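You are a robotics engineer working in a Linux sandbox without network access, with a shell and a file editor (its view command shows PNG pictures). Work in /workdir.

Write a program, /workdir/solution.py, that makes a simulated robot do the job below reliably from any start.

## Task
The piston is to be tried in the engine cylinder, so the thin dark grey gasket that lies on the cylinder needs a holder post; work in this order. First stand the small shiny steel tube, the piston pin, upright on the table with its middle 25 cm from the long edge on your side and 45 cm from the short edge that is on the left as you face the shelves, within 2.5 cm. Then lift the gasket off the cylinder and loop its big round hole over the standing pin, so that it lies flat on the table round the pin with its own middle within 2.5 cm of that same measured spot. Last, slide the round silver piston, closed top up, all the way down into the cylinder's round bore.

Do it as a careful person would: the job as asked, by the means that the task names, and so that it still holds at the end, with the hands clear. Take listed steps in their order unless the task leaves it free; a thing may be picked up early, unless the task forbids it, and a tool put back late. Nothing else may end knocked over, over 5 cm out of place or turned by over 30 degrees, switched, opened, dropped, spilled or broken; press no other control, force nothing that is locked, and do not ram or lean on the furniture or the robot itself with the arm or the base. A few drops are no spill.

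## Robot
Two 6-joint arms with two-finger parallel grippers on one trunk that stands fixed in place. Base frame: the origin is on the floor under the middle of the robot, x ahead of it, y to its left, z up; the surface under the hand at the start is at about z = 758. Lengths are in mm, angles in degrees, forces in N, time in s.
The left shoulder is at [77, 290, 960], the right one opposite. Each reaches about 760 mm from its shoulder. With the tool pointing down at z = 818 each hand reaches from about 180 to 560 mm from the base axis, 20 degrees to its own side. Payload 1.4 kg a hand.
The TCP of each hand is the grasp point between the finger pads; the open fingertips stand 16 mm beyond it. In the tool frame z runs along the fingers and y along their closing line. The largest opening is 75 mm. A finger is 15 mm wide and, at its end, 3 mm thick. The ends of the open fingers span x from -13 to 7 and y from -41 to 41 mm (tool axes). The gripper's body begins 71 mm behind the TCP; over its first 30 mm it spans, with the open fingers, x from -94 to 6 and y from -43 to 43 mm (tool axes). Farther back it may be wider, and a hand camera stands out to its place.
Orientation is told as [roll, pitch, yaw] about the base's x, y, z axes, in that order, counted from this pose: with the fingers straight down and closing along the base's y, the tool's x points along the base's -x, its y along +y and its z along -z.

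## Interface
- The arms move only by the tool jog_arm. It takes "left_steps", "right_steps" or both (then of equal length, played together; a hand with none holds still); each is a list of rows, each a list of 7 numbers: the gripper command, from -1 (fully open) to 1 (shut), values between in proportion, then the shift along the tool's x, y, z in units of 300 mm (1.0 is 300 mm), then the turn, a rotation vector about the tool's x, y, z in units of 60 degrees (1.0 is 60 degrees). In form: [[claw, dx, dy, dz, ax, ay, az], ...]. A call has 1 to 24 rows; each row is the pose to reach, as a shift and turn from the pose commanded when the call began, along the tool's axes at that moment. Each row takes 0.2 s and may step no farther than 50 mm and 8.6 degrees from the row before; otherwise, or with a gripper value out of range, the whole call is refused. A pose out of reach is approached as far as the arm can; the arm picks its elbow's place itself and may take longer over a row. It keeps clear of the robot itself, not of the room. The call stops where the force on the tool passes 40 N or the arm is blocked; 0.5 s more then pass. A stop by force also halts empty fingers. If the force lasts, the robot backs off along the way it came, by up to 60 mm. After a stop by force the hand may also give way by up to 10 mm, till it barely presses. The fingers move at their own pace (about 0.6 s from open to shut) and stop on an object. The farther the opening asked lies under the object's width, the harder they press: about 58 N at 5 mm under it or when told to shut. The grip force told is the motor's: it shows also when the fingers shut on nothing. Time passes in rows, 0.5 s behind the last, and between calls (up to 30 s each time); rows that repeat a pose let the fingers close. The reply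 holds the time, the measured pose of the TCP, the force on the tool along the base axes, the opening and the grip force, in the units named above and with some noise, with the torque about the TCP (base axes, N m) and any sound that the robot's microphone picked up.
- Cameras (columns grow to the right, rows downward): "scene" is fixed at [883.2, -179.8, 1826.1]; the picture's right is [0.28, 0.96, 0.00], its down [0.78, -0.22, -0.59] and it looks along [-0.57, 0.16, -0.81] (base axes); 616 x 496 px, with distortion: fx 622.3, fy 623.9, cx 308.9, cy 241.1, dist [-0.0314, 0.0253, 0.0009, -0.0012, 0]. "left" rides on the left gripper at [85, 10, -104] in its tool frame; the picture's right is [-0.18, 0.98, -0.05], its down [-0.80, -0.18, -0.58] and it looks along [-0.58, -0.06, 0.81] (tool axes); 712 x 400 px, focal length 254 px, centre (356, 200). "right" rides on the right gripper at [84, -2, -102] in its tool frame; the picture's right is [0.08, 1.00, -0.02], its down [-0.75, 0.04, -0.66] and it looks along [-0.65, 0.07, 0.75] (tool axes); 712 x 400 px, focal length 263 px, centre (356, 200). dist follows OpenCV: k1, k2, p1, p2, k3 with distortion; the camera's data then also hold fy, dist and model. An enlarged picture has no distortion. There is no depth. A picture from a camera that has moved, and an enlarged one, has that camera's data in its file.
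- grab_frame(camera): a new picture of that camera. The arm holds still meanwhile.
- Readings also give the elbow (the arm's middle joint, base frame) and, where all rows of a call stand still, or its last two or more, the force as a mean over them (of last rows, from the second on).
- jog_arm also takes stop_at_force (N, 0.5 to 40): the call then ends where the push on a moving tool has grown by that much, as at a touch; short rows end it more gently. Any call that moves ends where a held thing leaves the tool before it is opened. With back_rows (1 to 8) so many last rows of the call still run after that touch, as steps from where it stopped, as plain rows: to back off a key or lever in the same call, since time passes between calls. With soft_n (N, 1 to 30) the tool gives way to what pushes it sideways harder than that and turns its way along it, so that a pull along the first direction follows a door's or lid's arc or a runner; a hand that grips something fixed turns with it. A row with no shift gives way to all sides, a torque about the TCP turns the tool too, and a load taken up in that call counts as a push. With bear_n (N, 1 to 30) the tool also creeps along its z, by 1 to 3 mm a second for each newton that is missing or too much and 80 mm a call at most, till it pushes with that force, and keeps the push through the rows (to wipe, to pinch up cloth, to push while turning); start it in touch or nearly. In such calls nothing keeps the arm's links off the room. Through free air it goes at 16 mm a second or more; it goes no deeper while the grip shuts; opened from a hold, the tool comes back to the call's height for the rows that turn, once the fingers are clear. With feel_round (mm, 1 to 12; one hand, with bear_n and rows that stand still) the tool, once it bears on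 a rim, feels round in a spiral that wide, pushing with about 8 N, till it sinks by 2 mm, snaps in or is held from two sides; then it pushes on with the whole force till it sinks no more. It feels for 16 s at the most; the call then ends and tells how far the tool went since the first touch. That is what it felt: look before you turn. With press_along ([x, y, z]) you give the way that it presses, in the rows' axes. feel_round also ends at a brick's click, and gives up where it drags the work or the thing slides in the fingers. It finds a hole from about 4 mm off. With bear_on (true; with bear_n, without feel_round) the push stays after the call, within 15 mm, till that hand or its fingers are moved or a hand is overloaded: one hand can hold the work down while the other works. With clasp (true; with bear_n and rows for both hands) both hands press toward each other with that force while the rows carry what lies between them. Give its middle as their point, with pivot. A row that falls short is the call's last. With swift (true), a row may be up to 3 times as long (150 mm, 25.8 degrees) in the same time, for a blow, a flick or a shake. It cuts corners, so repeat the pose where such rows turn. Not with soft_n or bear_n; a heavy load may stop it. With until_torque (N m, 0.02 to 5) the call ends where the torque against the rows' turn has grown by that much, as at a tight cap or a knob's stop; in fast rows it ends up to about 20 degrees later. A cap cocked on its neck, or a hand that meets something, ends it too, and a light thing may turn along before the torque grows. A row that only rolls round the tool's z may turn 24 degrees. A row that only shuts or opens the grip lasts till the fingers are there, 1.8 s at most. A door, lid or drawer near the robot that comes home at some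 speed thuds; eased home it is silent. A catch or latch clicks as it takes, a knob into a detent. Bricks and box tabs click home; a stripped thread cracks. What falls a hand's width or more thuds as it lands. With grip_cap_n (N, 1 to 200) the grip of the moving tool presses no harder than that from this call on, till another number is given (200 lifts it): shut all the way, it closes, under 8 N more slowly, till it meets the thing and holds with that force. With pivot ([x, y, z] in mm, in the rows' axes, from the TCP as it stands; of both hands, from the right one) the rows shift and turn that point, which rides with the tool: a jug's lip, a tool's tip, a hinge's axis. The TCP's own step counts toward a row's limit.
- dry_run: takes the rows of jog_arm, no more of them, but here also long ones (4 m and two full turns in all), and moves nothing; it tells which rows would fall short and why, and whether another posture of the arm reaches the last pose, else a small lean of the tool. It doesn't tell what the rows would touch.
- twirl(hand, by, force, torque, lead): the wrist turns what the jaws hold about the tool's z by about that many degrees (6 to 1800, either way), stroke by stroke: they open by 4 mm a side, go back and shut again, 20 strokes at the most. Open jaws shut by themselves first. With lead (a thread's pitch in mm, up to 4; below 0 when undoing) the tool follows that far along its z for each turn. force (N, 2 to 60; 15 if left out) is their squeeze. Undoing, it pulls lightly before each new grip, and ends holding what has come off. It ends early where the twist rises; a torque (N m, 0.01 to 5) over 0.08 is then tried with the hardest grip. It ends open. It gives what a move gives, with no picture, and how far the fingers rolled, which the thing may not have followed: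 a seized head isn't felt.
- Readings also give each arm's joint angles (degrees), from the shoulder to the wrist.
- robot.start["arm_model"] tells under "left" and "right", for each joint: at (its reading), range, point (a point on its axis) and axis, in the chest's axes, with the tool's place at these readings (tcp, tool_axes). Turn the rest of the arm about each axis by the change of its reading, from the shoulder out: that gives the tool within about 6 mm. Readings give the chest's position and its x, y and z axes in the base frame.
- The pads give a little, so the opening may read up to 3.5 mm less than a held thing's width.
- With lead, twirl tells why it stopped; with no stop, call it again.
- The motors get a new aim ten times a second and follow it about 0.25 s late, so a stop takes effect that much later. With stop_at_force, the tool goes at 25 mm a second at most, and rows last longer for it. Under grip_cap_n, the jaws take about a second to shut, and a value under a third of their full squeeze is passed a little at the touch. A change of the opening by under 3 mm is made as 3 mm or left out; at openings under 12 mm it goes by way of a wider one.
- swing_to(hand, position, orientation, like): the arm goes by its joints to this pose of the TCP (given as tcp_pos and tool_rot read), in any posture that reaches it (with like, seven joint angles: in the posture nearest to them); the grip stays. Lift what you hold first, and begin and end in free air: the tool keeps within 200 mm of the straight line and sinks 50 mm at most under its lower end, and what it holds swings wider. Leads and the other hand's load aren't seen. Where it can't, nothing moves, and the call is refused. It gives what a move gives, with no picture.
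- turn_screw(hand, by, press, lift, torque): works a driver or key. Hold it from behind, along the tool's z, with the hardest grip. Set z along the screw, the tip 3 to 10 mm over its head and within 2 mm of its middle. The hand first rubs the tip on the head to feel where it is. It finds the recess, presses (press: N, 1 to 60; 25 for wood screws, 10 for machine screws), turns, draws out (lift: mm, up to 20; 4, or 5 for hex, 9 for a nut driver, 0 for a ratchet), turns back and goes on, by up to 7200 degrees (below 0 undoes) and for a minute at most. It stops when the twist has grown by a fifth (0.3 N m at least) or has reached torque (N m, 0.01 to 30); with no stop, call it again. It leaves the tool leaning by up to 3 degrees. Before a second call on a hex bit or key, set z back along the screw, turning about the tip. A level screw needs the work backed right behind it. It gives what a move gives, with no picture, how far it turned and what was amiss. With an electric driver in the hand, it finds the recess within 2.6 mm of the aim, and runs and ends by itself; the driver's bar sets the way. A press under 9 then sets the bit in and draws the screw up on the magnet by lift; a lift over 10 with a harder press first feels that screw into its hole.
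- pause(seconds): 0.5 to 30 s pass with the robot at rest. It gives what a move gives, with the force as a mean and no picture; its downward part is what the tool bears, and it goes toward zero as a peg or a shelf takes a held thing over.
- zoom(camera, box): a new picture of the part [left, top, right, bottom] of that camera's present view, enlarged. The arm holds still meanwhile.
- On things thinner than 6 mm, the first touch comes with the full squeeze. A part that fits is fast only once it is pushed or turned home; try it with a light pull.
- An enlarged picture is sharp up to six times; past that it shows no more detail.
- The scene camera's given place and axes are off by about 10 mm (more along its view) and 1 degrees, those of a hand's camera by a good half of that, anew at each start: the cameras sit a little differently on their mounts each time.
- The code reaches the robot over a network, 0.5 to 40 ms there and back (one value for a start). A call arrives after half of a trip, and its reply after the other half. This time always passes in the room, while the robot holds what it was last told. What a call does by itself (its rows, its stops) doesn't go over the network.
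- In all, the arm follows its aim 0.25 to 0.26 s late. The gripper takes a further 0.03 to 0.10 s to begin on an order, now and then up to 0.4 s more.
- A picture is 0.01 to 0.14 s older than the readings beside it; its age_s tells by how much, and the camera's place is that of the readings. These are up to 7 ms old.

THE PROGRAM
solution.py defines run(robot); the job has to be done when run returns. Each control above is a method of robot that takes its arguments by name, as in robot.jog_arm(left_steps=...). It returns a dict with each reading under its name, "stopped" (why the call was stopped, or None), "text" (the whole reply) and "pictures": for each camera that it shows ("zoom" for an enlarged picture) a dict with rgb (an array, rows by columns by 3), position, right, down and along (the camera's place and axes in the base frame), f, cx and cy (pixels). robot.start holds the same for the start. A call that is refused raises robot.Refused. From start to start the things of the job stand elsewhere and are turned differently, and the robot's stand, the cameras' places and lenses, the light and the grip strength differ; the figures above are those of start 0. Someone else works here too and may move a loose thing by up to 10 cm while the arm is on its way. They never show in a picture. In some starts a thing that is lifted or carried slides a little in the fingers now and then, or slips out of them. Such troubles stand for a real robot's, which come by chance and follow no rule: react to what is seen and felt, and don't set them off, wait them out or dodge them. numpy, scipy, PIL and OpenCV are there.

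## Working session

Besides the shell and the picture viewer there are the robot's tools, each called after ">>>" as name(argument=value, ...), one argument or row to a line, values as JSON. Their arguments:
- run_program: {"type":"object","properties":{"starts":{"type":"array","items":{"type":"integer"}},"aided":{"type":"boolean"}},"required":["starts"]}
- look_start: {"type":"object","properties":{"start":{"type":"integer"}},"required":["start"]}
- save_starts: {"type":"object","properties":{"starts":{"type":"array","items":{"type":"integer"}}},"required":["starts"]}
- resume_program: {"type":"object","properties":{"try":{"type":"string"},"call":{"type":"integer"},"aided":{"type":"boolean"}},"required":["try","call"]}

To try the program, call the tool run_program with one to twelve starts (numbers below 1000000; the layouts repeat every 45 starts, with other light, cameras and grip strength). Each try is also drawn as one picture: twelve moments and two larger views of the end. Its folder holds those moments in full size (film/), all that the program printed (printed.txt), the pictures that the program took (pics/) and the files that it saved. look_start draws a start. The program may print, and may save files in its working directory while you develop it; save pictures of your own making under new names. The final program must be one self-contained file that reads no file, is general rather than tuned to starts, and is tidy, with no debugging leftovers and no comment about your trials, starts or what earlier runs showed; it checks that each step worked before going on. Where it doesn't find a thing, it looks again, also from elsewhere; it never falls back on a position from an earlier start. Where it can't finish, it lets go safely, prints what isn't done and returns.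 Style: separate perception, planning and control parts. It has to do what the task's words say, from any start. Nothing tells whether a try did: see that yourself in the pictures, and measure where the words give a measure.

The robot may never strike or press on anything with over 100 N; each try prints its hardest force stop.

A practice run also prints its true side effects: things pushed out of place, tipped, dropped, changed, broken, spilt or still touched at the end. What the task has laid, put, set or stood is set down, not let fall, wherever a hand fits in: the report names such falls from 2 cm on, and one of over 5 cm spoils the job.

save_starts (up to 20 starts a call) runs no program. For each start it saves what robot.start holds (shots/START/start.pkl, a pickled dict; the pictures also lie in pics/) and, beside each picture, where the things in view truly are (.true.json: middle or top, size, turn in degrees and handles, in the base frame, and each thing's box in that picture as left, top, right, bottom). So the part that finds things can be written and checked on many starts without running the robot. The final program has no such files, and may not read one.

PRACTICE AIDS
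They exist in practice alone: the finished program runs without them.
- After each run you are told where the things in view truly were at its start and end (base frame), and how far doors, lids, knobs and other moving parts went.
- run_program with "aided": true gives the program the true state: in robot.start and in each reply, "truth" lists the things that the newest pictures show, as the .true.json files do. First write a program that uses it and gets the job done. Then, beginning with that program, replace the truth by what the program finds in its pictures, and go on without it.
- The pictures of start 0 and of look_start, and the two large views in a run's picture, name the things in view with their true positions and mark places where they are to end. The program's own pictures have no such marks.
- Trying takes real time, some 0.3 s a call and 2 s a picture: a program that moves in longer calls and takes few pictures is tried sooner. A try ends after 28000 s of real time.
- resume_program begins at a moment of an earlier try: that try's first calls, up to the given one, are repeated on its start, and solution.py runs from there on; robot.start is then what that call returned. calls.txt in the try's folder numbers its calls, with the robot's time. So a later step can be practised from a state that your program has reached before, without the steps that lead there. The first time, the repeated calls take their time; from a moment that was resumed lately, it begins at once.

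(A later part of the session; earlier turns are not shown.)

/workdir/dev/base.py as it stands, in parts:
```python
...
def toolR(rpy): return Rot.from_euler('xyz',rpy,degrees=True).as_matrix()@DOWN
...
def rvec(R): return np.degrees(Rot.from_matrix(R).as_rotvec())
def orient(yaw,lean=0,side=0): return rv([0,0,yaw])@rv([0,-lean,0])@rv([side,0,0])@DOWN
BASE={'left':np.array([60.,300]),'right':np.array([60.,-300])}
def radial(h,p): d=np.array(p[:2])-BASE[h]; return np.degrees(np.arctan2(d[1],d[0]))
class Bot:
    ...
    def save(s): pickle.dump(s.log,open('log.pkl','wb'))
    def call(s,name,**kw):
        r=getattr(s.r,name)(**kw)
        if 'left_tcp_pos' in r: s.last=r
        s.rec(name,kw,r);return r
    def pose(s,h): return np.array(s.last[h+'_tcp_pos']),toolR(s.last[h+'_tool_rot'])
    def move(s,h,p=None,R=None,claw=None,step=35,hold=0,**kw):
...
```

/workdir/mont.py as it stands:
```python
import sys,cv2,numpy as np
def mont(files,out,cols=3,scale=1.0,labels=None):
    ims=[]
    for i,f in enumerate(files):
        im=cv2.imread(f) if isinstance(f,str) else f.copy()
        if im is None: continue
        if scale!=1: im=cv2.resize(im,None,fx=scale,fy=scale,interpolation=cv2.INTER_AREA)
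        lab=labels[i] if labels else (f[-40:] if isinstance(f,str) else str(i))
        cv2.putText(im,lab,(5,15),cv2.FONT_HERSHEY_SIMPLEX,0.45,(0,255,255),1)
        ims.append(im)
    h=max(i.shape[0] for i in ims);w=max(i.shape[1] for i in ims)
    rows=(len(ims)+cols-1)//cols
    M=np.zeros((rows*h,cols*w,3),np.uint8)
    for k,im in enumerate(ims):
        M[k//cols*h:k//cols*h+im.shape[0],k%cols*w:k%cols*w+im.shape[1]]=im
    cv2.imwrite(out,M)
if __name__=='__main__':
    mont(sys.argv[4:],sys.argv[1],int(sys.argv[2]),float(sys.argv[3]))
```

>>> run_program(
  starts=[0],
  aided=true,
)

```text
start 0: the program ran to its end; ended at 16 s after 20 calls; force stops 0; side effects: none; picture: runs/003_start0/film.png
truly, at the start (base frame, mm): wrist pin middle [491.0, 84.0, 782.0], turned 175.0 degrees; folding table top top [580.0, -342.0, 758.0], turned -92.0 degrees; steel head gasket middle [354.0, -162.0, 825.0], turned -92.0 degrees; piston middle [257.0, -20.0, 776.0], turned -75.0 degrees; cylinder bore top [355.0, -147.0, 758.0], turned -104.0 degrees; engine cylinder middle [354.0, -150.0, 791.0], turned -92.0 degrees; head nut middle [587.0, 10.0, 762.0], turned 36.0 degrees; head nut middle [630.0, -42.0, 762.0], turned -28.0 degrees; short socket middle [522.0, -466.0, 771.0], turned -119.0 degrees; can lid middle [615.0, -467.0, 940.0], turned -17.0 degrees; head nut middle [623.0, 18.0, 762.0], turned -30.0 degrees; parts cleaner can middle [615.0, -467.0, 847.0], turned -17.0 degrees; spark plug middle [663.0, 301.0, 833.0], turned -102.0 degrees; steel rule middle [519.0, -522.0, 759.0], turned 180.0 degrees; cylinder head middle [659.0, 285.0, 791.0], turned -102.0 degrees; head nut middle [677.0, 16.0, 762.0], turned -128.0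 degrees
truly, at the end (base frame, mm): wrist pin middle [491.0, 84.0, 782.0], turned 175.0 degrees; folding table top top [580.0, -342.0, 758.0], turned -92.0 degrees; steel head gasket middle [354.0, -162.0, 825.0], turned -92.0 degrees; piston middle [257.0, -20.0, 776.0], turned -75.0 degrees; cylinder bore top [355.0, -147.0, 758.0], turned -104.0 degrees; engine cylinder middle [354.0, -150.0, 791.0], turned -92.0 degrees; head nut middle [587.0, 10.0, 762.0], turned 36.0 degrees; head nut middle [630.0, -42.0, 762.0], turned -28.0 degrees; head nut middle [623.0, 18.0, 762.0], turned -30.0 degrees; spark plug middle [663.0, 301.0, 833.0], turned -102.0 degrees; cylinder head middle [659.0, 285.0, 791.0], turned -102.0 degrees; head nut middle [677.0, 16.0, 762.0], turned -128.0 degrees; cylinder stud middle [556.0, 451.0, 761.0], turned -89.0 degrees; short socket middle [522.0, -466.0, 771.0], turned -119.0 degrees; cylinder stud middle [563.0, 471.0, 761.0], turned -91.0 degrees; can lid middle [615.0, -467.0, 940.0], turned -17.0 degrees
: [64.0, 64.0, 38.0], 'yaw': -75.0, 'tilt': 0, 'foot_top_z': [758.0, 795.0]}, {'name': 'cylinder bore', 'top': [355.0, -147.0, 758.0], 'size': [64.0, 64.0], 'yaw': -104.0}, {'name': 'engine cylinder', 'centre': [354.0, -150.0, 791.0], 'size': [154.0, 104.0, 67.0], 'yaw': -92.0, 'tilt': 0, 'foot_top_z': [757.0, 824.0]}, {'name': 'short socket', 'centre': [522.0, -466.0, 771.0], 'size': [25.0, 23.0, 28.0], 'yaw': -119.0, 'tilt': 0, 'foot_top_z': [757.0, 785.0]}, {'name': 'cylinder stud', 'centre': [556.0, 451.0, 761.0], 'size': [8.0, 8.0, 192.0], 'yaw': -89.0, 'tilt': 90, 'foot_top_z': [757.0, 766.0]}, {'name': 'can lid', 'centre': [615.0, -467.0, 940.0], 'size': [67.0, 66.0, 42.0], 'yaw': -17.0, 'tilt': 0, 'foot_top_z': [919.0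, 961.0]}, {'name': 'cylinder stud', 'centre': [563.0, 471.0, 761.0], 'size': [8.0, 8.0, 192.0], 'yaw': -91.0, 'tilt': 90, 'foot_top_z': [757.0, 766.0]}, {'name': 'steel rule', 'centre': [519.0, -522.0, 759.0], 'size': [182.0, 17.0, 2.0], 'yaw': 180.0, 'tilt': 0, 'foot_top_z': [757.0, 760.0]}, {'name': 'cylinder stud', 'centre': [558.0, 491.0, 761.0], 'size': [8.0, 8.0, 192.0], 'yaw': -93.0, 'tilt': 90, 'foot_top_z': [757.0, 766.0]}, {'name': 'spark plug', 'centre': [663.0, 301.0, 833.0], 'size': [17.0, 15.0, 53.0], 'yaw': -102.0, 'tilt': 0, 'foot_top_z': [806.0, 859.0]}, {'name': 'parts cleaner can', 'centre': [615.0, -467.0, 847.0], 'size': [66.0, 66.0, 180.0], 'yaw': -17.0, 'tilt': 0, 'foot_top_z': [757.0, 937.0]}, {'name': 'cylinder stud', 'centre': [565.0, 511.0, 761.0], 'size': [8.0, 8.0, 192.0], 'yaw': -95.0, 'tilt': 90, 'foot_top_z': [757.0, 766.0]}, {'name': 'cylinder head', 'centre': [659.0, 285.0, 791.0], 'size': [131.0, 129.0, 67.0], 'yaw': -102.0, 'tilt': 0, 'foot_top_z': [757.0, 825.0]}], 'pictures': {}}
5 right t 4.8 cmd [ 380. -160.  890.] err [-2.7 -1.8  0.8] [ 0.3  0.1 -0. ] F [-5.4, -2.8, -1.1] w 75.0 0.0 stop None []
taken
(400, 712, 3)
10 right t 6.6 cmd [ 380. -160.  890.] err [-0.7 -0.5  0.5] [0.3 0.1 0.1] F [-0.6, -1.1, -0.3] w 0.0 40.9 stop None []
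13 right t 7.8 cmd [380. -60. 900.] err [-0.9  0.1  2.3] [ 0.4 -0.1  0.4] F [1.9, 0.0, 0.6] w 75.0 0.0 stop None []
14 left t 11.4 cmd [380. 130. 900.] err [-2.4  2.7 -0.4] [0.6 0.2 0.4] F [-2.8, 1.0, -0.1] w 75.0 0.1 stop None []
17 right t 14.5 cmd [ 380. -120.  900.] err [ 0.   0.4 -3. ] [-0.3  0.7 -0.4] F [7.0, 4.6, 0.5] w 75.0 0.1 stop None []
19 right t 16.4 cmd [ 380. -120.  900.] err [-0.4 -0.8 -3.4] [-0.3  0.7 -0.2] F [3.3, 2.9, 0.3] w 0.0 43.6 stop None []
```

```bash
cd /workdir && ls -R runs/003_start0 | head -70; cat runs/003_start0/calls.txt | cut -c1-200| head -30; cut -c1-500 runs/003_start0/printed.txt | head -40
```

```text
runs/003_start0:
calls.txt
film
film.png
log.pkl
pics
printed.txt
solution.py

runs/003_start0/film:
00_0s.png
01_0s.png
02_7s.png
03_7s.png
04_7s.png
05_11s.png
06_11s.png
07_16s.png
08_16s.png
09_16s.png
10_16s.png
11_16s.png

runs/003_start0/pics:
000_left.json
000_left.png
000_right.json
000_right.png
000_scene.json
000_scene.png
003_zoom.json
003_zoom.png
006_right.json
006_right.png
007_zoom.json
007_zoom.png
008_zoom.json
008_zoom.png
009_zoom.json
009_zoom.png
012_zoom.json
012_zoom.png
013_right.json
013_right.png
016_left.json
016_left.png
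017_scene.json
017_scene.png
019_left.json
019_left.png
022_left.json
022_left.png
1 1.6 s jog_arm
2 3.1 s jog_arm
3 3.1 s zoom
4 3.1 s dry_run
5 4.8 s jog_arm
6 4.8 s grab_frame
7 4.8 s zoom
8 4.9 s zoom
9 4.9 s zoom
10 6.6 s jog_arm
11 6.6 s zoom
12 6.6 s grab_frame
13 7.8 s jog_arm
14 11.4 s jog_arm
15 11.4 s grab_frame
16 11.4 s grab_frame
17 14.5 s jog_arm
18 14.5 s grab_frame
19 16.4 s jog_arm
20 16.4 s grab_frame
<class 'list'> [{'name': 'wrist pin', 'centre': [491.0, 84.0, 782.0], 'size': [15.0, 14.0, 49.0], 'yaw': 175.0, 'tilt': 0, 'foot_top_z': [757.0, 806.0]}, {'name': 'folding table top', 'top': [580.0, -342.0, 758.0], 'size': [1770.0, 870.0], 'yaw': -92.0}, {'name': 'steel head gasket', 'centre': [354.0, -162.0, 825.0], 'size': [135.0, 103.0, 1.0], 'yaw': -92.0, 'tilt': 0, 'foot_top_z': [824.0, 826.0]}, {'name': 'piston', 'centre': [257.0, -20.0, 776.0], 'size': [64.0, 64.0, 38.0], 'yaw': -75.0, 't
1 left t 1.6 cmd [330. 300. 960.] err [-1.7  0.6 -1.1] [-0.   0.5  0.1] F [-5.5, 0.2, -1.7] w 75.0 0.1 stop None []
time: 1.6
left_tcp_pos: [328.3, 300.6, 958.9]
left_tool_rot: [0.0, 0.5, 0.1]
left_ft_force: [-5.5, 0.2, -1.7]
left_torque: [0.04, -0.02, 0.05]
left_width: 75.0
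left_gripper_force: 0.1
left_joint angles: [-0.1, 9.4, 0.0, 99.3, 71.8, 90.0, 0.0]
left_elbow: [123.0, 300.1, 1219.9]
right_tcp_pos: [345.4, -190.5, 962.2]
right_tool_rot: [0.4, 0.0, 0.0]
right_ft_force: [-0.9, 0.4, -0.3]
right_torque: [0.0, -0.03, 0.03]
right_width: 75.0
right_gripper_force: 0.1
right_joint angles: [18.2, 16.4, 0.0, 89.7, 73.7, 89.6, 18.3]
right_elbow: [149.9, -270.1, 1213.0]
left joints allow a turn about the tool's z of: [120.0, -120.0]
chest position: [-0.0, 0.0, 960.2]
chest axes: [[1.0, 0.0, 0.0], [0.0, 1.0, 0.0], [0.0, 0.0, 1.0]]
2 right t 3.1 cmd [ 300. -330.  960.] err [0.8 0.8 0.4] [ 0.1  0.2 -0.3] F [3.1, 0.3, 2.4] w 75.0 0.0 stop None []
4.92 times; it has an f, cx and cy of its own {'position': array([ 883.2, -179.8, 1826.1]), 'right': array([0.3, 1. , 0. ]), 'down': array([ 0.8, -0.2, -0.6]), 'along': array([-0.6,  0.2, -0.8]), 'f': 3061.5, 'cx': 635.1, 'cy': -216.0, 'age_s': 0.078, 'rgb': (500, 616, 3)}
{'stopped': None, 'text': 'left hand would fall short: row 1 (row 1: joint 4 at its end (1 is at the shoulder); short by 461.0 mm and 0.0 degrees; no clear posture reaches the last pose from here)', 'left hand would fall short': 'row 1 (row 1: joint 4 at its end (1 is at the shoulder); short by 461.0 mm and 0.0 degrees; no clear posture reaches the last pose from here)', 'truth': [{'name': 'wrist pin', 'centre': [491.0, 84.0, 782.0], 'size': [15.0, 14.0, 49.0], 'yaw': 175.0, 'tilt': 0, 'foot_top
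5 right t 4.8 cmd [ 380. -160.  890.] err [-2.7 -1.8  0.8] [ 0.3  0.1 -0. ] F [-5.4, -2.8, -1.1] w 75.0 0.0 stop None []
taken
(400, 712, 3)
10 right t 6.6 cmd [ 380. -160.  890.] err [-0.7 -0.5  0.5] [0.3 0.1 0.1] F [-0.6, -1.1, -0.3] w 0.0 40.9 stop None []
13 right t 7.8 cmd [380. -60. 900.] err [-0.9  0.1  2.3] [ 0.4 -0.1  0.4] F [1.9, 0.0, 0.6] w 75.0 0.0 stop None []
14 left t 11.4 cmd [380. 130. 900.] err [-2.4  2.7 -0.4] [0.6 0.2 0.4] F [-2.8, 1.0, -0.1] w 75.0 0.1 stop None []
17 right t 14.5 cmd [ 380. -120.  900.] err [ 0.   0.4 -3. ] [-0.3  0.7 -0.4] F [7.0, 4.6, 0.5] w 75.0 0.1 stop None []
19 right t 16.4 cmd [ 380. -120.  900.] err [-0.4 -0.8 -3.4] [-0.3  0.7 -0.2] F [3.3, 2.9, 0.3] w 0.0 43.6 stop None []
```

View /workdir/runs/003_start0/film.png

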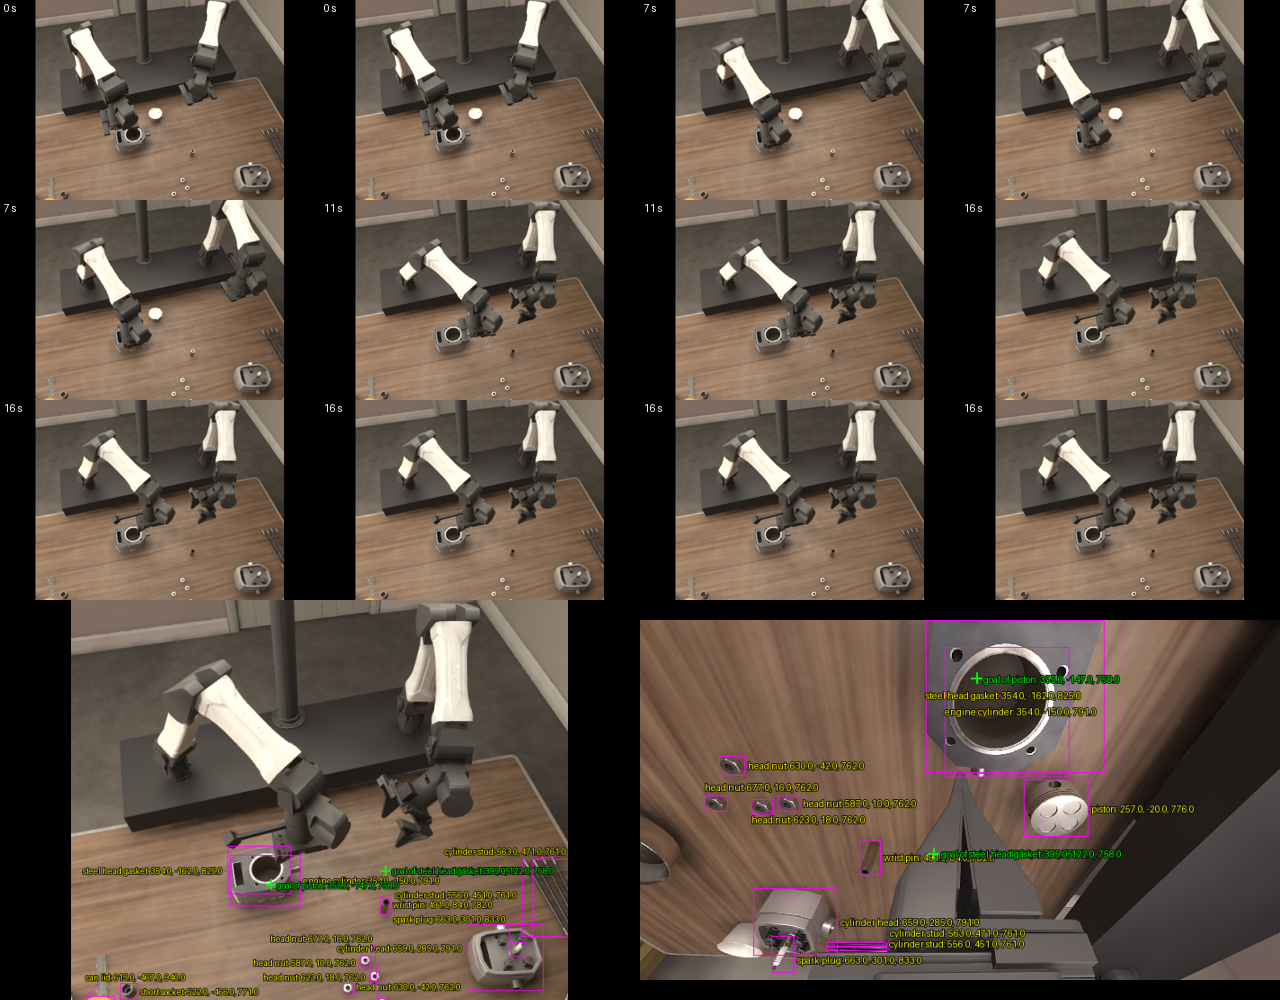

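```bash
cd /workdir && python3 mont.py v/a.png 2 1 runs/003_start0/pics/{003_zoom,006_right,007_zoom,008_zoom,012_zoom,016_left,019_left,022_left}.png
```

```text
(no output)
```

View /workdir/v/a.png

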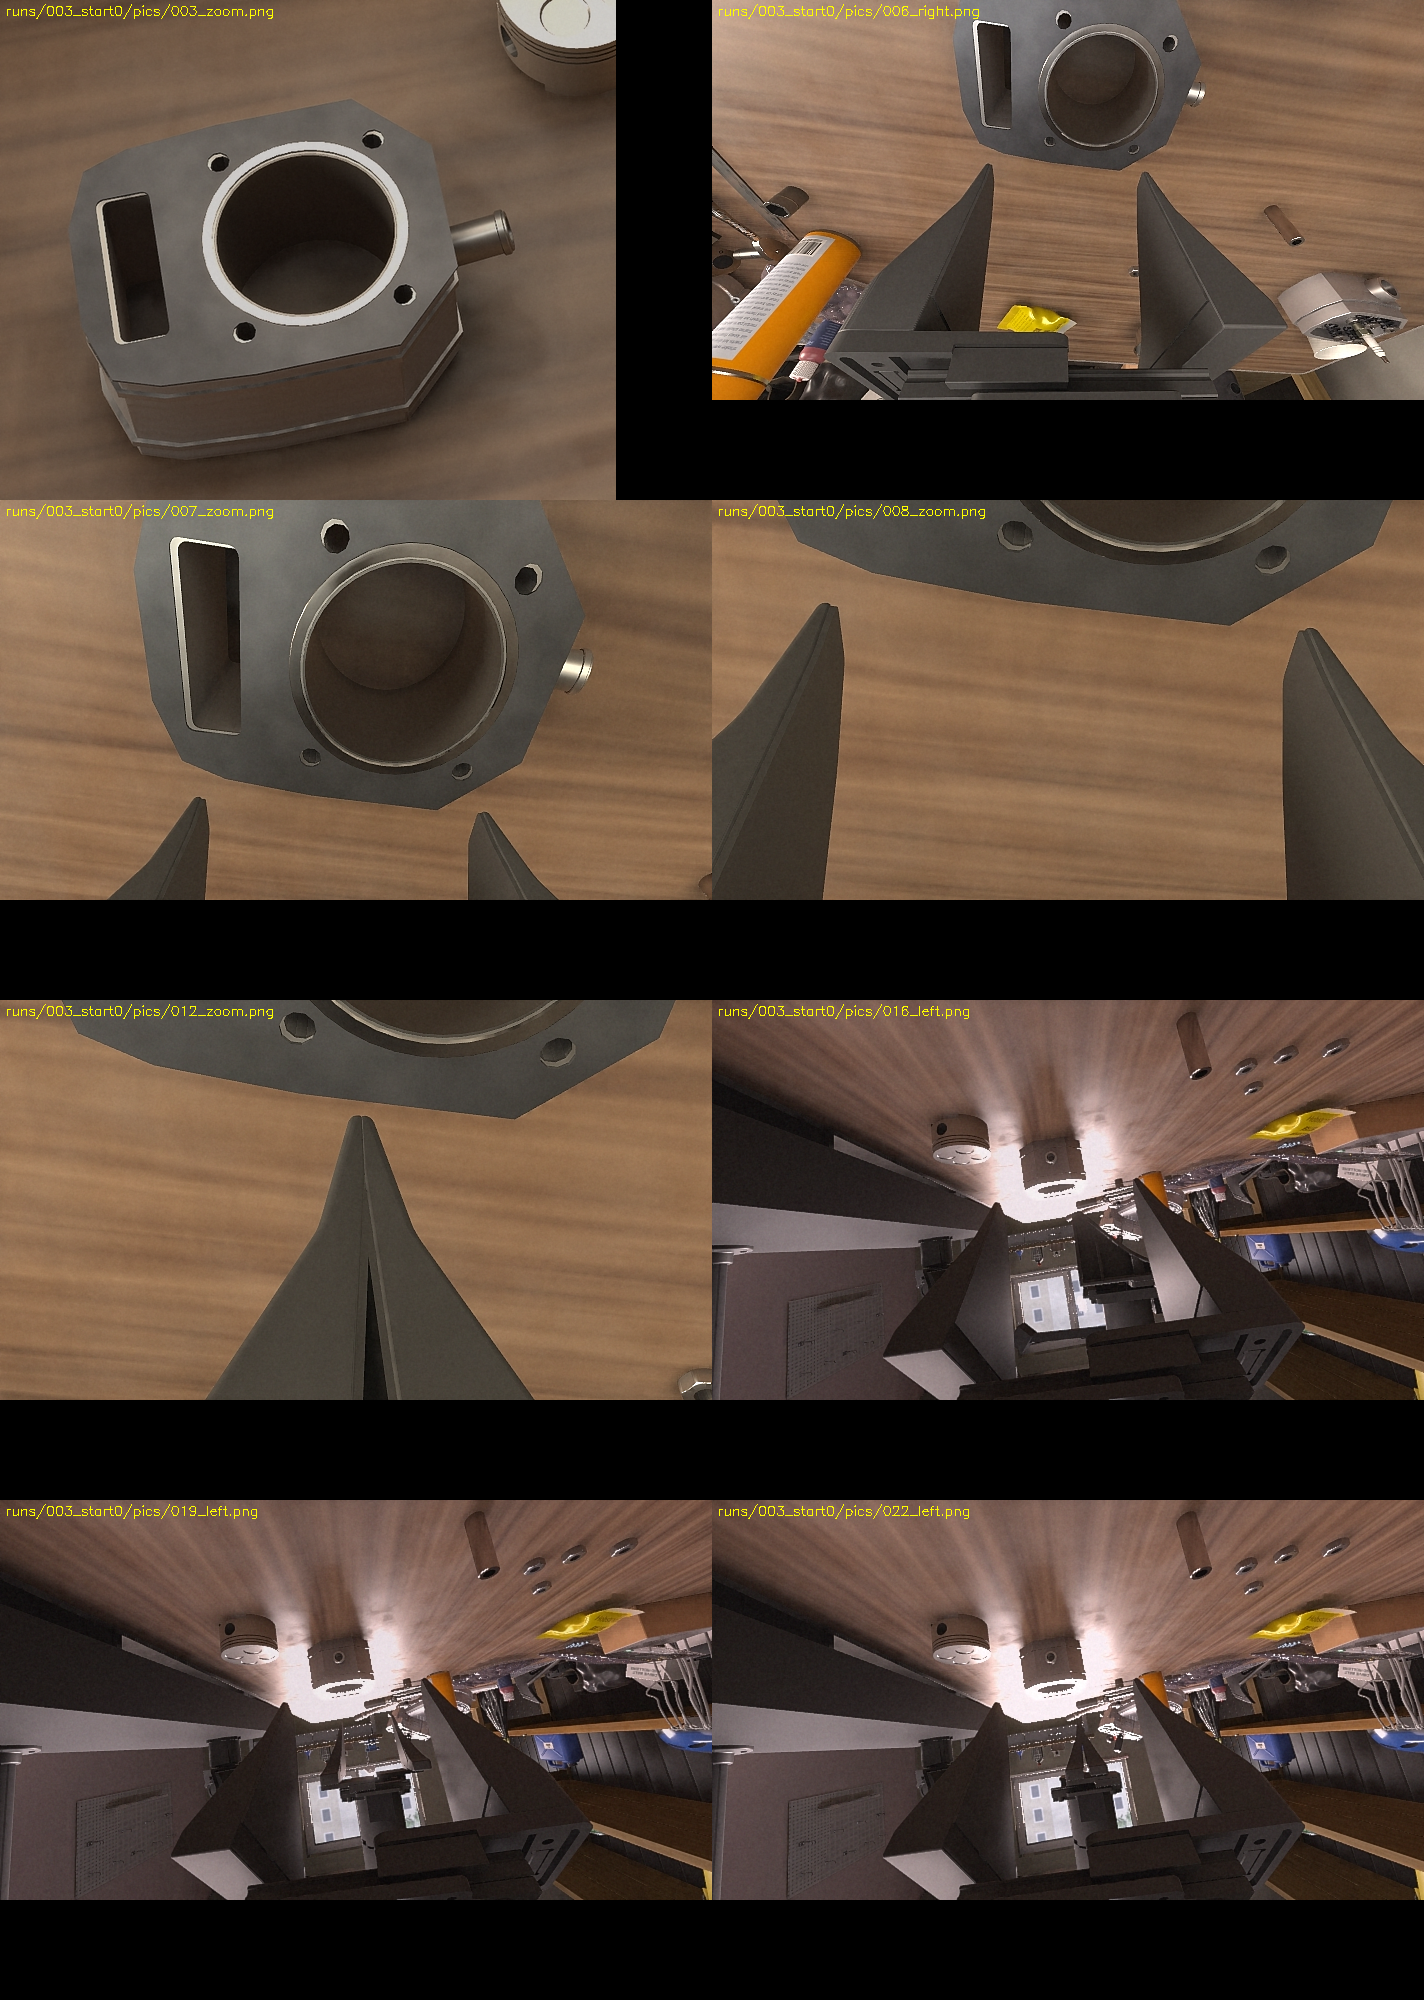

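```bash
cd /workdir && python3 -c "
import pickle
L=pickle.load(open('runs/003_start0/log.pkl','rb'))
for i in (0,6,7,10):
    n,kw,d=L[i];print(n,list(d.keys()),{c:list(p.keys()) for c,p in d['pictures'].items()}); print(any('box' in t for t in d['truth']), len(d['truth']))
print(set(t['name'] for n,kw,d in L for t in d['truth']))
"; pip list 2>/dev/null | head -40; which gcc g++ cc
```

```text
start ['stopped', 'text', 'time', 'left_tcp_pos', 'left_tool_rot', 'left_ft_force', 'left_torque', 'left_width', 'left_gripper_force', 'left_joint angles', 'left_elbow', 'right_tcp_pos', 'right_tool_rot', 'right_ft_force', 'right_torque', 'right_width', 'right_gripper_force', 'right_joint angles', 'right_elbow', 'chest position', 'chest axes', 'truth', 'arm_model', 'pictures'] {'scene': ['position', 'right', 'down', 'along', 'f', 'cx', 'cy', 'fy', 'dist', 'model', 'age_s', 'rgb'], 'right': ['position', 'right', 'down', 'along', 'f', 'cx', 'cy', 'age_s', 'rgb'], 'left': ['position', 'right', 'down', 'along', 'f', 'cx', 'cy', 'age_s', 'rgb']}
False 16
grab_frame ['stopped', 'text', 'taken', 'truth', 'pictures'] {'right': ['position', 'right', 'down', 'along', 'f', 'cx', 'cy', 'age_s', 'rgb']}
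False 16
zoom ['stopped', 'text', '1.82 times; it has an f, cx and cy of its own', 'truth', 'pictures'] {'zoom': ['position', 'right', 'down', 'along', 'f', 'cx', 'cy', 'age_s', 'rgb']}
False 16
jog_arm ['stopped', 'text', 'time', 'left_tcp_pos', 'left_tool_rot', 'left_ft_force', 'left_mean force', 'left_torque', 'left_width', 'left_gripper_force', 'left_joint angles', 'left_elbow', 'right_tcp_pos', 'right_tool_rot', 'right_ft_force', 'right_mean force', 'right_torque', 'right_width', 'right_gripper_force', 'right_joint angles', 'right_elbow', "right joints allow a turn about the tool's z of", 'chest position', 'chest axes', 'truth', 'pictures'] {}
False 16
{'engine cylinder', 'parts cleaner can', 'piston', 'head nut', 'short socket', 'cylinder bore', 'cylinder stud', 'spark plug', 'steel head gasket', 'can lid', 'cylinder head', 'wrist pin', 'folding table top', 'steel rule'}which: no gcc in (/usr/local/sbin:/usr/local/bin:/usr/sbin:/usr/bin:/sbin:/bin)
which: no g++ in (/usr/local/sbin:/usr/local/bin:/usr/sbin:/usr/bin:/sbin:/bin)
which: no cc in (/usr/local/sbin:/usr/local/bin:/usr/sbin:/usr/bin:/sbin:/bin)
```

```bash
cd /workdir && cat >> dev/base.py <<'E'
KEEP=[0,1,3,4,5,6]
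class Kin:
    def __init__(s,start,h):
        m=start['arm_model'][h];c=np.array(start['chest position'])
        s.q0=np.array(m['at'])[KEEP];s.lim=np.array(m['range'])[KEEP]
        s.pt=np.array(m['point'])[KEEP]+c;s.ax=np.array(m['axis'])[KEEP];s.ax/=np.linalg.norm(s.ax,axis=1)[:,None]
        s.tcp=np.array(m['tcp'])+c;s.R=Rot.from_matrix(np.array(m['tool_axes']).T).as_matrix()
    def fk(s,q,full=False):
        Rs=Rot.from_rotvec(s.ax*np.radians(q-s.q0)[:,None]).as_matrix()
        R=np.eye(3);t=np.zeros(3);P=[];A=[]
        for i in range(6):
            P.append(R@s.pt[i]+t);A.append(R@s.ax[i])
            t=t+R@(s.pt[i]-Rs[i]@s.pt[i]);R=R@Rs[i]
        if full: return R@s.tcp+t,R@s.R,np.array(P),np.array(A)
        return R@s.tcp+t,R@s.R
    def ik(s,p,R,q=None,clip=True):
        q=s.q0.copy() if q is None else np.array(q,float)
        lo=s.lim[:,0]+2;lo[2]=20;hi=s.lim[:,1]-2
        for _ in range(60):
            x,X,P,A=s.fk(q,True)
            e=np.r_[p-x,200*np.radians(rvec(R@X.T))]
            if np.linalg.norm(e)<0.01: return q
            J=np.vstack([np.cross(A,x-P).T,200*A.T])
            d=np.degrees(np.linalg.solve(J.T@J+10*np.eye(6),J.T@e))
            q=q+d*min(1,20/abs(d).max())
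            if clip:q=np.clip(q,lo,hi)
        return None
E
cat > dev/e2.py <<'E'
def run(robot):
    b=Bot(robot);rng=np.random.default_rng(1)
    try:
        K={h:Kin(robot.start,h) for h in BASE}
        park={'left':([200,520,1000],orient(55,10)),'right':([200,-520,1030],orient(-55,10))}
        for h in BASE: b.move(h,*park[h])
        b.call('grab_frame',camera='scene')
        for h,sg in (('left',1),('right',-1)):
            poses=[]
            while len(poses)<30:
                p=np.array([rng.uniform(280,640),sg*rng.uniform(-100,480 if h=='left' else 250),rng.uniform(890,1020)])
                R=orient(radial(h,p)+rng.uniform(-45,45),rng.uniform(-15,35),rng.uniform(-15,15))
                if K[h].ik(p,R) is not None: poses.append((p,R))
            while poses:
                c=b.cmd[h][0];i=int(np.argmin([np.linalg.norm(p-c) for p,_ in poses]))
                r=b.move(h,*poses.pop(i),hold=1)
                if r['stopped']: b.cmd[h]=b.pose(h)
                b.call('grab_frame',camera=h)
            b.move(h,[330,sg*250,1030],orient(0,10))
            b.move(h,*park[h])
    finally: b.save()
E
cat dev/base.py dev/e2.py > solution.py; python3 - <<'E'
import sys;sys.path.insert(0,'/workdir/dev')
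from base import *
L=pickle.load(open('/workdir/runs/003_start0/log.pkl','rb'))
for h in BASE:
    K=Kin(L[0][2],h)
    for n,kw,d in L:
        if 'left_tcp_pos' in d:
            p,R=K.fk(np.array(d[h+'_joint angles'])[KEEP]);print(h,p-d[h+'_tcp_pos'],rvec(R@toolR(d[h+'_tool_rot']).T))
E
```

```text
left [-0.2 -0.3  0.1] [-0.  0. -0.]
left [ 0.  -0.2  0.1] [-0. -0. -0.]
left [0.  0.1 0.1] [-0. -0. -0.]
left [0.  0.1 0.1] [-0. -0. -0.]
left [0.  0.1 0.1] [-0. -0. -0.]
left [ 0.  -0.1  0.1] [-0. -0. -0.]
left [-0.2  0.3  0.2] [-0. -0. -0.]
left [-0.3  0.3  0.2] [-0.   0.1 -0.1]
left [-0.3  0.3  0.2] [-0.   0.1 -0.1]
right [0.3 0.1 0.6] [ 0.  -0.1 -0.1]
right [0.3 0.3 0.6] [ 0.  -0.1 -0.1]
right [0.3 0.1 0.5] [-0.1 -0.1 -0. ]
right [-0.2 -0.   0.1] [-0.   0.1 -0. ]
right [0.1 0.1 0.1] [-0.  -0.   0.1]
right [0.1 0.2 0. ] [ 0.1 -0.1 -0. ]
right [-0.1 -0.1  0.2] [-0.1  0.  -0. ]
right [-0.1 -0.1 -0.1] [ 0.1 -0.  -0.1]
right [-0.1  0.3 -0.2] [-0.1  0.  -0. ]
```

>>> run_program(
  starts=[0,8,18],
  aided=true,
)

```text
start 0: the program ran to its end; ended at 131 s after 127 calls; force stops 0; side effects: none; picture: runs/004_start0/film.png
truly, at the start (base frame, mm): wrist pin middle [491.0, 84.0, 782.0], turned 175.0 degrees; folding table top top [580.0, -342.0, 758.0], turned -92.0 degrees; steel head gasket middle [354.0, -162.0, 825.0], turned -92.0 degrees; piston middle [257.0, -20.0, 776.0], turned -75.0 degrees; cylinder bore top [355.0, -147.0, 758.0], turned -104.0 degrees; engine cylinder middle [354.0, -150.0, 791.0], turned -92.0 degrees; head nut middle [587.0, 10.0, 762.0], turned 36.0 degrees; head nut middle [630.0, -42.0, 762.0], turned -28.0 degrees; short socket middle [522.0, -466.0, 771.0], turned -119.0 degrees; can lid middle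 [615.0, -467.0, 940.0], turned -17.0 degrees; head nut middle [623.0, 18.0, 762.0], turned -30.0 degrees; parts cleaner can middle [615.0, -467.0, 847.0], turned -17.0 degrees; spark plug middle [663.0, 301.0, 833.0], turned -102.0 degrees; steel rule middle [519.0, -522.0, 759.0], turned 180.0 degrees; cylinder head middle [659.0, 285.0, 791.0], turned -102.0 degrees; head nut middle [677.0, 16.0, 762.0], turned -128.0 degrees
truly, at the end (base frame, mm): wrist pin middle [491.0, 84.0, 782.0], turned 175.0 degrees; folding table top top [580.0, -342.0, 758.0], turned -92.0 degrees; steel head gasket middle [354.0, -162.0, 825.0], turned -92.0 degrees; piston middle [257.0, -20.0, 776.0], turned -75.0 degrees; small torque wrench setting grip middle [456.0, -724.0, 774.0], turned to 0.0 degrees (shut 0.0, open 270.0); short socket middle [522.0, -466.0, 771.0], turned -119.0 degrees; steel rule middle [519.0, -522.0, 759.0], turned 180.0 degrees; can lid middle [615.0, -467.0, 940.0], turned -17.0 degrees; cylinder stud middle [558.0, 491.0, 761.0], turned -93.0 degrees; cylinder stud middle [556.0, 451.0, 761.0], turned -89.0 degrees; cylinder stud middle [565.0, 511.0, 761.0], turned -95.0 degrees; cylinder stud middle [563.0, 471.0, 761.0], turned -91.0 degrees; small ratchet middle [561.0, -565.0, 767.0], turned -163.0 degrees
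truly, parts that move: small torque wrench setting grip turns from 0 (shut) to 270 (open) degrees: 0 at the start, 0 to 0 on the way, 0 at the end
.3, -1.1, 0.6] w 75.0 0.2 stop None []
90 right t 96.8 cmd [ 358.8 -109.8  958.9] err [-0.8  0.  -2.3] [ 0.2  0.8 -0.5] F [3.9, 1.2, 0.5] w 75.0 0.0 stop None []
92 right t 98.9 cmd [354.7 -96.6 991.1] err [ 1.2 -1.4 -1.7] [-0.5  0.6 -0.3] F [4.2, 2.3, 1.2] w 75.0 0.0 stop None []
94 right t 100.8 cmd [351.1 -67.  940.2] err [-0.4 -1.   2. ] [0.6 0.1 0.4] F [-4.2, -4.8, -1.4] w 75.0 0.0 stop None []
96 right t 102.0 cmd [342.8 -69.8 938.9] err [ 0.9  1.3 -1.6] [-0.1  0.5  0. ] F [3.3, 2.4, 1.0] w 75.0 0.1 stop None []
98 right t 103.3 cmd [327.8 -69.1 936.6] err [-0.6  0.6 -1.8] [-0.8  0.3 -0. ] F [2.2, 3.2, 0.8] w 75.0 0.0 stop None []
100 right t 104.6 cmd [337.8 -54.7 947.1] err [-0.3 -2.   1.2] [ 0.1 -0.4 -0.5] F [-4.4, -3.0, -1.5] w 75.0 0.0 stop None []
102 right t 106.0 cmd [329.7 -48.5 959.5] err [ 0.6  0.2 -2.1] [-0.1  0.5  0.2] F [3.0, 2.3, 1.5] w 75.0 0.0 stop None []
104 right t 107.3 cmd [317.5 -37.8 907.8] err [0.2 0.8 4.3] [ 0.8 -0.1 -0.2] F [-1.9, -2.4, -0.4] w 75.0 0.0 stop None []
106 right t 108.8 cmd [310.2  -9.4 923.2] err [ 0.2 -1.5  1.3] [ 0.3  0.2 -0.8] F [-1.9, -4.3, -1.3] w 75.0 0.1 stop None []
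108 right t 110.3 cmd [287.3  42.3 930.4] err [-1.  -1.1  2.8] [ 0.2 -0.3  0.3] F [-4.1, -4.3, -1.6] w 75.0 0.0 stop None []
110 right t 112.3 cmd [ 313.    26.5 1018.9] err [ 0.3 -0.1 -2.9] [-0.1  0.8 -0.1] F [2.4, 3.4, 2.0] w 75.0 0.0 stop None []
112 right t 114.4 cmd [413.4 -14.4 983.2] err [-2.1  0.3  2.4] [ 0.2 -0.5  0.3] F [-1.1, 0.8, 0.6] w 75.0 0.0 stop None []
114 right t 116.8 cmd [435.1   2.4 974.7] err [-2.2  0.6  3.3] [-0.  -0.  -0.4] F [-4.6, -3.2, -1.2] w 75.0 0.1 stop None []
116 right t 117.9 cmd [435.7   4.3 934.6] err [-0.5  0.9 -5.1] [-0.7  0.7 -0.3] F [7.1, 6.4, 1.3] w 75.0 0.1 stop None []
118 right t 119.8 cmd [358.3 -74.  902.7] err [ 1.7  1.  -2.7] [-0.3 -0.1  0.2] F [3.6, 2.7, 0.6] w 75.0 0.0 stop None []
120 right t 121.8 cmd [537.8 -94.8 945. ] err [-1.5  1.9  3.2] [ 0.5 -0.6  0.2] F [-6.8, -2.9, -2.5] w 75.0 0.1 stop None []
122 right t 124.5 cmd [563.8 -75.7 919.4] err [ 0.1 -0.7  3.6] [ 0.3 -0.2  0.4] F [-6.1, -4.1, -1.8] w 75.0 0.0 stop None []
124 right t 126.0 cmd [573.  -63.3 925.5] err [-2.3  0.1 -5.5] [-0.5  0.6 -0.3] F [1.9, 1.3, 0.8] w 75.0 0.0 stop None []
126 right t 128.5 cmd [ 330. -250. 1030.] err [ 1.9  2.2 -0.2] [ 0.5 -0.3 -0. ] F [2.0, 0.2, -0.2] w 75.0 0.0 stop None []
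127 right t 130.9 cmd [ 200. -520. 1030.] err [-2.3  2.5  0.1] [ 0.1  0.3 -0.3] F [-2.6, 5.9, -3.8] w 75.0 0.0 stop None []

start 8: the program ran to its end; ended at 131 s after 127 calls; force stops 0; side effects: none; picture: runs/004_start8/film.png
truly, at the start (base frame, mm): wrist pin middle [670.0, 195.0, 785.0], turned 144.0 degrees; folding table top top [676.0, -278.0, 763.0], turned -90.0 degrees; steel head gasket middle [639.0, -108.0, 832.0], turned -90.0 degrees; piston middle [435.0, -16.0, 782.0], turned 121.0 degrees; engine cylinder middle [639.0, -96.0, 797.0], turned -90.0 degrees
truly, at the end (base frame, mm): wrist pin middle [670.0, 195.0, 785.0], turned 144.0 degrees; folding table top top [676.0, -278.0, 763.0], turned -90.0 degrees; steel head gasket middle [639.0, -108.0, 832.0], turned -90.0 degrees; piston middle [435.0, -16.0, 782.0], turned 121.0 degrees
1.9, 0.2] w 74.9 0.0 stop None []
90 right t 96.7 cmd [ 358.8 -109.8  958.9] err [ 0.5 -0.3 -1.9] [-0.1  0.9 -0.4] F [3.7, 0.6, 0.0] w 74.9 0.1 stop None []
92 right t 98.9 cmd [354.7 -96.6 991.1] err [ 1.2 -1.9 -1.3] [-0.4  0.5 -0.6] F [2.9, 2.2, 0.5] w 74.9 0.0 stop None []
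94 right t 100.8 cmd [351.1 -67.  940.2] err [-1.2 -1.8  1. ] [ 0.6 -0.1  0.5] F [-3.3, -4.6, -1.8] w 74.9 0.0 stop None []
96 right t 102.0 cmd [342.8 -69.8 938.9] err [ 0.7  0.1 -1.8] [ 0.2  0.7 -0.2] F [4.1, 5.4, 1.7] w 74.9 0.1 stop None []
98 right t 103.4 cmd [327.8 -69.1 936.6] err [-0.7  0.4 -1.8] [-0.5  0.1 -0.2] F [3.2, 2.8, 0.8] w 74.9 0.0 stop None []
100 right t 104.7 cmd [337.8 -54.7 947.1] err [ 0.4 -2.7  1.3] [ 0.2 -0.3 -0.7] F [-4.0, -4.1, -1.1] w 74.9 0.1 stop None []
102 right t 106.0 cmd [329.7 -48.5 959.5] err [ 1.1 -0.1 -2.3] [-0.1  0.8  0.2] F [4.2, 2.4, 0.8] w 74.9 0.1 stop None []
104 right t 107.4 cmd [317.5 -37.8 907.8] err [1.1 0.8 3.9] [ 0.8 -0.1 -0.4] F [-0.6, -2.2, 1.1] w 74.9 0.0 stop None []
106 right t 108.9 cmd [310.2  -9.4 923.2] err [-0.4 -1.3  1.9] [ 0.6 -0.1 -0.5] F [-1.4, -4.4, -1.4] w 74.9 0.0 stop None []
108 right t 110.4 cmd [287.3  42.3 930.4] err [-0.9  0.   3.1] [ 0.  -0.5  0.6] F [-4.0, -4.6, -2.0] w 74.9 0.1 stop None []
110 right t 112.4 cmd [ 313.    26.5 1018.9] err [ 0.7 -0.  -2.8] [-0.1  0.8 -0.5] F [0.7, 0.5, 0.1] w 74.9 0.0 stop None []
112 right t 114.5 cmd [413.4 -14.4 983.2] err [-0.6 -1.2  2.7] [ 0.1 -0.7  0.4] F [-4.1, -3.8, -2.1] w 74.9 0.2 stop None []
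114 right t 116.8 cmd [435.1   2.4 974.7] err [-1.7  0.1  2.3] [ 0.  -0.2 -0.1] F [-4.8, -4.3, -2.1] w 74.9 0.0 stop None []
116 right t 118.0 cmd [435.7   4.3 934.6] err [ 0.6  1.5 -4.6] [-0.6  0.5 -0.5] F [4.8, 4.4, -0.1] w 74.9 0.1 stop None []
118 right t 119.9 cmd [358.3 -74.  902.7] err [ 1.7  0.7 -3.3] [-0.5 -0.2  0.4] F [2.7, 1.6, 1.1] w 74.9 0.1 stop None []
120 right t 121.8 cmd [537.8 -94.8 945. ] err [-2.   3.2  3.9] [ 0.6 -0.2  0.1] F [-6.0, -2.1, -2.4] w 74.9 0.0 stop None []
122 right t 124.6 cmd [563.8 -75.7 919.4] err [ 0.6 -1.7  2.6] [ 0.3 -0.4  0.2] F [-10.3, -6.4, -3.2] w 74.9 0.1 stop None []
124 right t 126.1 cmd [573.  -63.3 925.5] err [-1.1  1.5 -1.7] [-0.2 -0.1 -0.3] F [4.0, 1.5, 2.0] w 74.9 0.1 stop None []
126 right t 128.7 cmd [ 330. -250. 1030.] err [ 2.1  2.5 -1.7] [ 0.4 -0.2  0.1] F [5.1, 0.5, 3.3] w 74.9 0.1 stop None []
127 right t 131.1 cmd [ 200. -520. 1030.] err [-0.4  2.4 -1.7] [ 0.3  0.2 -0.2] F [-1.5, 3.8, -3.2] w 74.9 0.1 stop None []

start 18: the program ran to its end; ended at 134 s after 127 calls; force stops 0; side effects: none; picture: runs/004_start18/film.png
truly, at the start (base frame, mm): wrist pin middle [549.0, 2.0, 774.0], turned 68.0 degrees; folding table top top [637.0, -247.0, 751.0], turned -86.0 degrees; steel head gasket middle [409.0, -90.0, 823.0], turned -86.0 degrees; piston middle [287.0, -17.0, 771.0], turned -113.0 degrees; engine cylinder middle [408.0, -79.0, 786.0], turned -86.0 degrees; head nut middle [611.0, 63.0, 755.0], turned -45.0 degrees; head nut middle [633.0, 116.0, 755.0], turned -33.0 degrees; spark plug middle [646.0, 377.0, 832.0], turned -44.0 degrees; cylinder head middle [657.0, 365.0, 787.0], turned -44.0 degrees; head nut middle [698.0, 91.0, 759.0], turned -63.0 degrees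; short socket middle [582.0, -376.0, 765.0], turned -50.0 degrees; cylinder stud middle [530.0, 541.0, 755.0], turned -83.0 degrees; nut dish middle [761.0, 185.0, 772.0], turned -74.0 degrees
truly, at the end (base frame, mm): wrist pin middle [549.0, 2.0, 774.0], turned 68.0 degrees; folding table top top [637.0, -247.0, 751.0], turned -86.0 degrees; steel head gasket middle [409.0, -90.0, 823.0], turned -86.0 degrees; piston middle [287.0, -17.0, 771.0], turned -113.0 degrees; cylinder stud middle [530.0, 541.0, 755.0], turned -83.0 degrees; cylinder stud middle [527.0, 580.0, 755.0], turned -87.0 degrees; cylinder stud middle [535.0, 561.0, 755.0], turned -85.0 degrees; cylinder stud middle [532.0, 598.0, 755.0], turned -89.0 degrees
0.4] F [0.1, 0.4, 0.5] w 74.9 0.0 stop None []
90 right t 98.8 cmd [ 358.8 -109.8  958.9] err [ 1.1 -1.3 -2.2] [-0.   0.6 -0.3] F [4.9, 1.6, 2.1] w 74.9 0.0 stop None []
92 right t 101.0 cmd [354.7 -96.6 991.1] err [ 2.5 -2.4 -2.1] [-0.3  0.4 -0.7] F [3.0, 1.3, 1.0] w 74.9 0.1 stop None []
94 right t 103.0 cmd [351.1 -67.  940.2] err [-0.7 -0.8  1.6] [ 0.5 -0.   0.1] F [-3.4, -5.6, -2.4] w 74.9 0.0 stop None []
96 right t 104.2 cmd [342.8 -69.8 938.9] err [ 0.7  1.8 -2.1] [ 0.   0.7 -0.2] F [3.7, 2.8, 1.0] w 74.9 0.0 stop None []
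98 right t 105.6 cmd [327.8 -69.1 936.6] err [-0.6 -0.2 -2.5] [-0.7  0.3 -0.1] F [2.7, 4.3, 0.5] w 74.9 0.1 stop None []
100 right t 107.0 cmd [337.8 -54.7 947.1] err [-0.3 -3.   1.5] [-0.1 -0.2 -0.7] F [-2.9, -2.9, -2.9] w 74.9 0.0 stop None []
102 right t 108.3 cmd [329.7 -48.5 959.5] err [ 1.1 -0.5 -1.7] [-0.2  0.8  0.2] F [3.3, 1.2, 1.5] w 74.9 0.0 stop None []
104 right t 109.7 cmd [317.5 -37.8 907.8] err [0.7 0.7 3.7] [ 0.8 -0.1 -0.5] F [0.7, -0.2, 2.0] w 74.9 0.0 stop None []
106 right t 111.3 cmd [310.2  -9.4 923.2] err [ 0.1 -0.5  1.5] [ 0.5 -0.1 -0.5] F [-2.2, -4.6, -1.8] w 74.9 0.0 stop None []
108 right t 112.9 cmd [287.3  42.3 930.4] err [0.  0.1 3. ] [ 0.2 -0.8  0.5] F [-3.9, -5.3, -3.0] w 74.9 0.1 stop None []
110 right t 114.9 cmd [ 313.    26.5 1018.9] err [ 1.2  0.8 -3. ] [-0.   0.9 -0.2] F [2.8, 2.8, 1.6] w 74.9 0.0 stop None []
112 right t 117.1 cmd [413.4 -14.4 983.2] err [-0.7  1.3  4. ] [-0.  -0.6  0.4] F [-7.1, -6.3, -4.7] w 74.9 0.1 stop None []
114 right t 119.5 cmd [435.1   2.4 974.7] err [-1.3  0.7  2.4] [ 0.1 -0.2 -0.2] F [0.5, 1.1, 0.7] w 74.9 0.1 stop None []
116 right t 120.7 cmd [435.7   4.3 934.6] err [-0.9  0.8 -3.2] [-0.4  0.1 -0.1] F [4.5, 3.2, 0.8] w 74.9 0.0 stop None []
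118 right t 122.6 cmd [358.3 -74.  902.7] err [ 2.   1.  -2.6] [-0.6 -0.5  0.2] F [3.5, 3.2, 0.2] w 74.9 0.1 stop None []
120 right t 124.6 cmd [537.8 -94.8 945. ] err [-1.7  1.3  5.5] [ 0.9 -0.3 -0. ] F [-7.1, -2.9, -2.7] w 74.9 0.1 stop None []
122 right t 127.4 cmd [563.8 -75.7 919.4] err [ 1.  -2.1  5.2] [ 0.4 -0.7  0.3] F [-4.8, -2.7, -1.3] w 74.9 0.2 stop None []
124 right t 129.0 cmd [573.  -63.3 925.5] err [-0.  -0.3  4.4] [ 0.1 -0.3 -0.1] F [0.6, 1.3, 0.3] w 74.9 0.1 stop None []
126 right t 131.6 cmd [ 330. -250. 1030.] err [1.4 1.8 1.4] [ 0.7 -0.3 -0.2] F [2.4, 0.8, 2.2] w 74.9 0.2 stop None []
127 right t 134.0 cmd [ 200. -520. 1030.] err [-3.2  1.1 -0.2] [ 0.1  0.3 -0. ] F [1.1, 0.4, 0.4] w 74.9 0.0 stop None []
```

```bash
cd /workdir && cat > dev/ld.py <<'E'
import sys;sys.path.insert(0,'/workdir/dev');sys.path.insert(0,'/workdir')
from base import *
from mont import mont
def load(run):
    L=pickle.load(open(f'/workdir/runs/{run}/log.pkl','rb'));V=[];last=None
    for i,(n,kw,d) in enumerate(L):
        if 'left_tcp_pos' in d: last=d
        for c,p in d['pictures'].items():
            p['rgb']=cv2.imdecode(p['rgb'],1);p['cam']=kw.get('camera',c);p['read']=last;p['i']=i;p['zoom']=c=='zoom';V.append(p)
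    return L,V
def truth(d): return {t['name']:t for t in d['truth']}
def ortho(p,z,x0=100,x1=900,y0=-500,y1=700,res=2):
    X,Y=np.meshgrid(np.arange(x0,x1,res),np.arange(y0,y1,res),indexing='ij')
    c=(np.dstack([X,Y,np.full(X.shape,z)])-p['position'])@np.array([p['right'],p['down'],p['along']]).T
    u=(c[...,:2]/np.maximum(c[...,2:],1e-3)*p['f']+[p['cx'],p['cy']]).astype(np.float32)
    return cv2.remap(p['rgb'],u[...,0],u[...,1],cv2.INTER_LINEAR)
E
cat > /tmp/t.py <<'E'
from ld import *
ims=[]
for run,z in(('004_start0',758),('004_start18',751)):
  L,V=load(run)
  for k in (3,8,45):
    o=ortho(V[k],z,200,640,-250,350,1)
    g=np.log(o.astype(np.float32).mean(2)+5)
    hp=cv2.GaussianBlur(g,(0,0),1.5)-cv2.GaussianBlur(g,(0,0),8)
    ims+=[o[...,::-1].copy(),cv2.cvtColor(np.clip(128+hp*1200,0,255).astype(np.uint8),cv2.COLOR_GRAY2BGR)]
ims=ims[0:6:2]+ims[1:6:2]+ims[7::2]
mont(ims,'v/a.png',3)
E
PYTHONPATH=dev python3 /tmp/t.py
```

```text
Traceback (most recent call last):
  File "/tmp/t.py", line 1, in <module>
    from ld import *
  File "/workdir/dev/ld.py", line 2, in <module>
    from base import *
  File "/workdir/dev/base.py", line 1, in <module>
    import numpy as np, cv2, pickle, time
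ModuleNotFoundError: No module named 'cv2'
```

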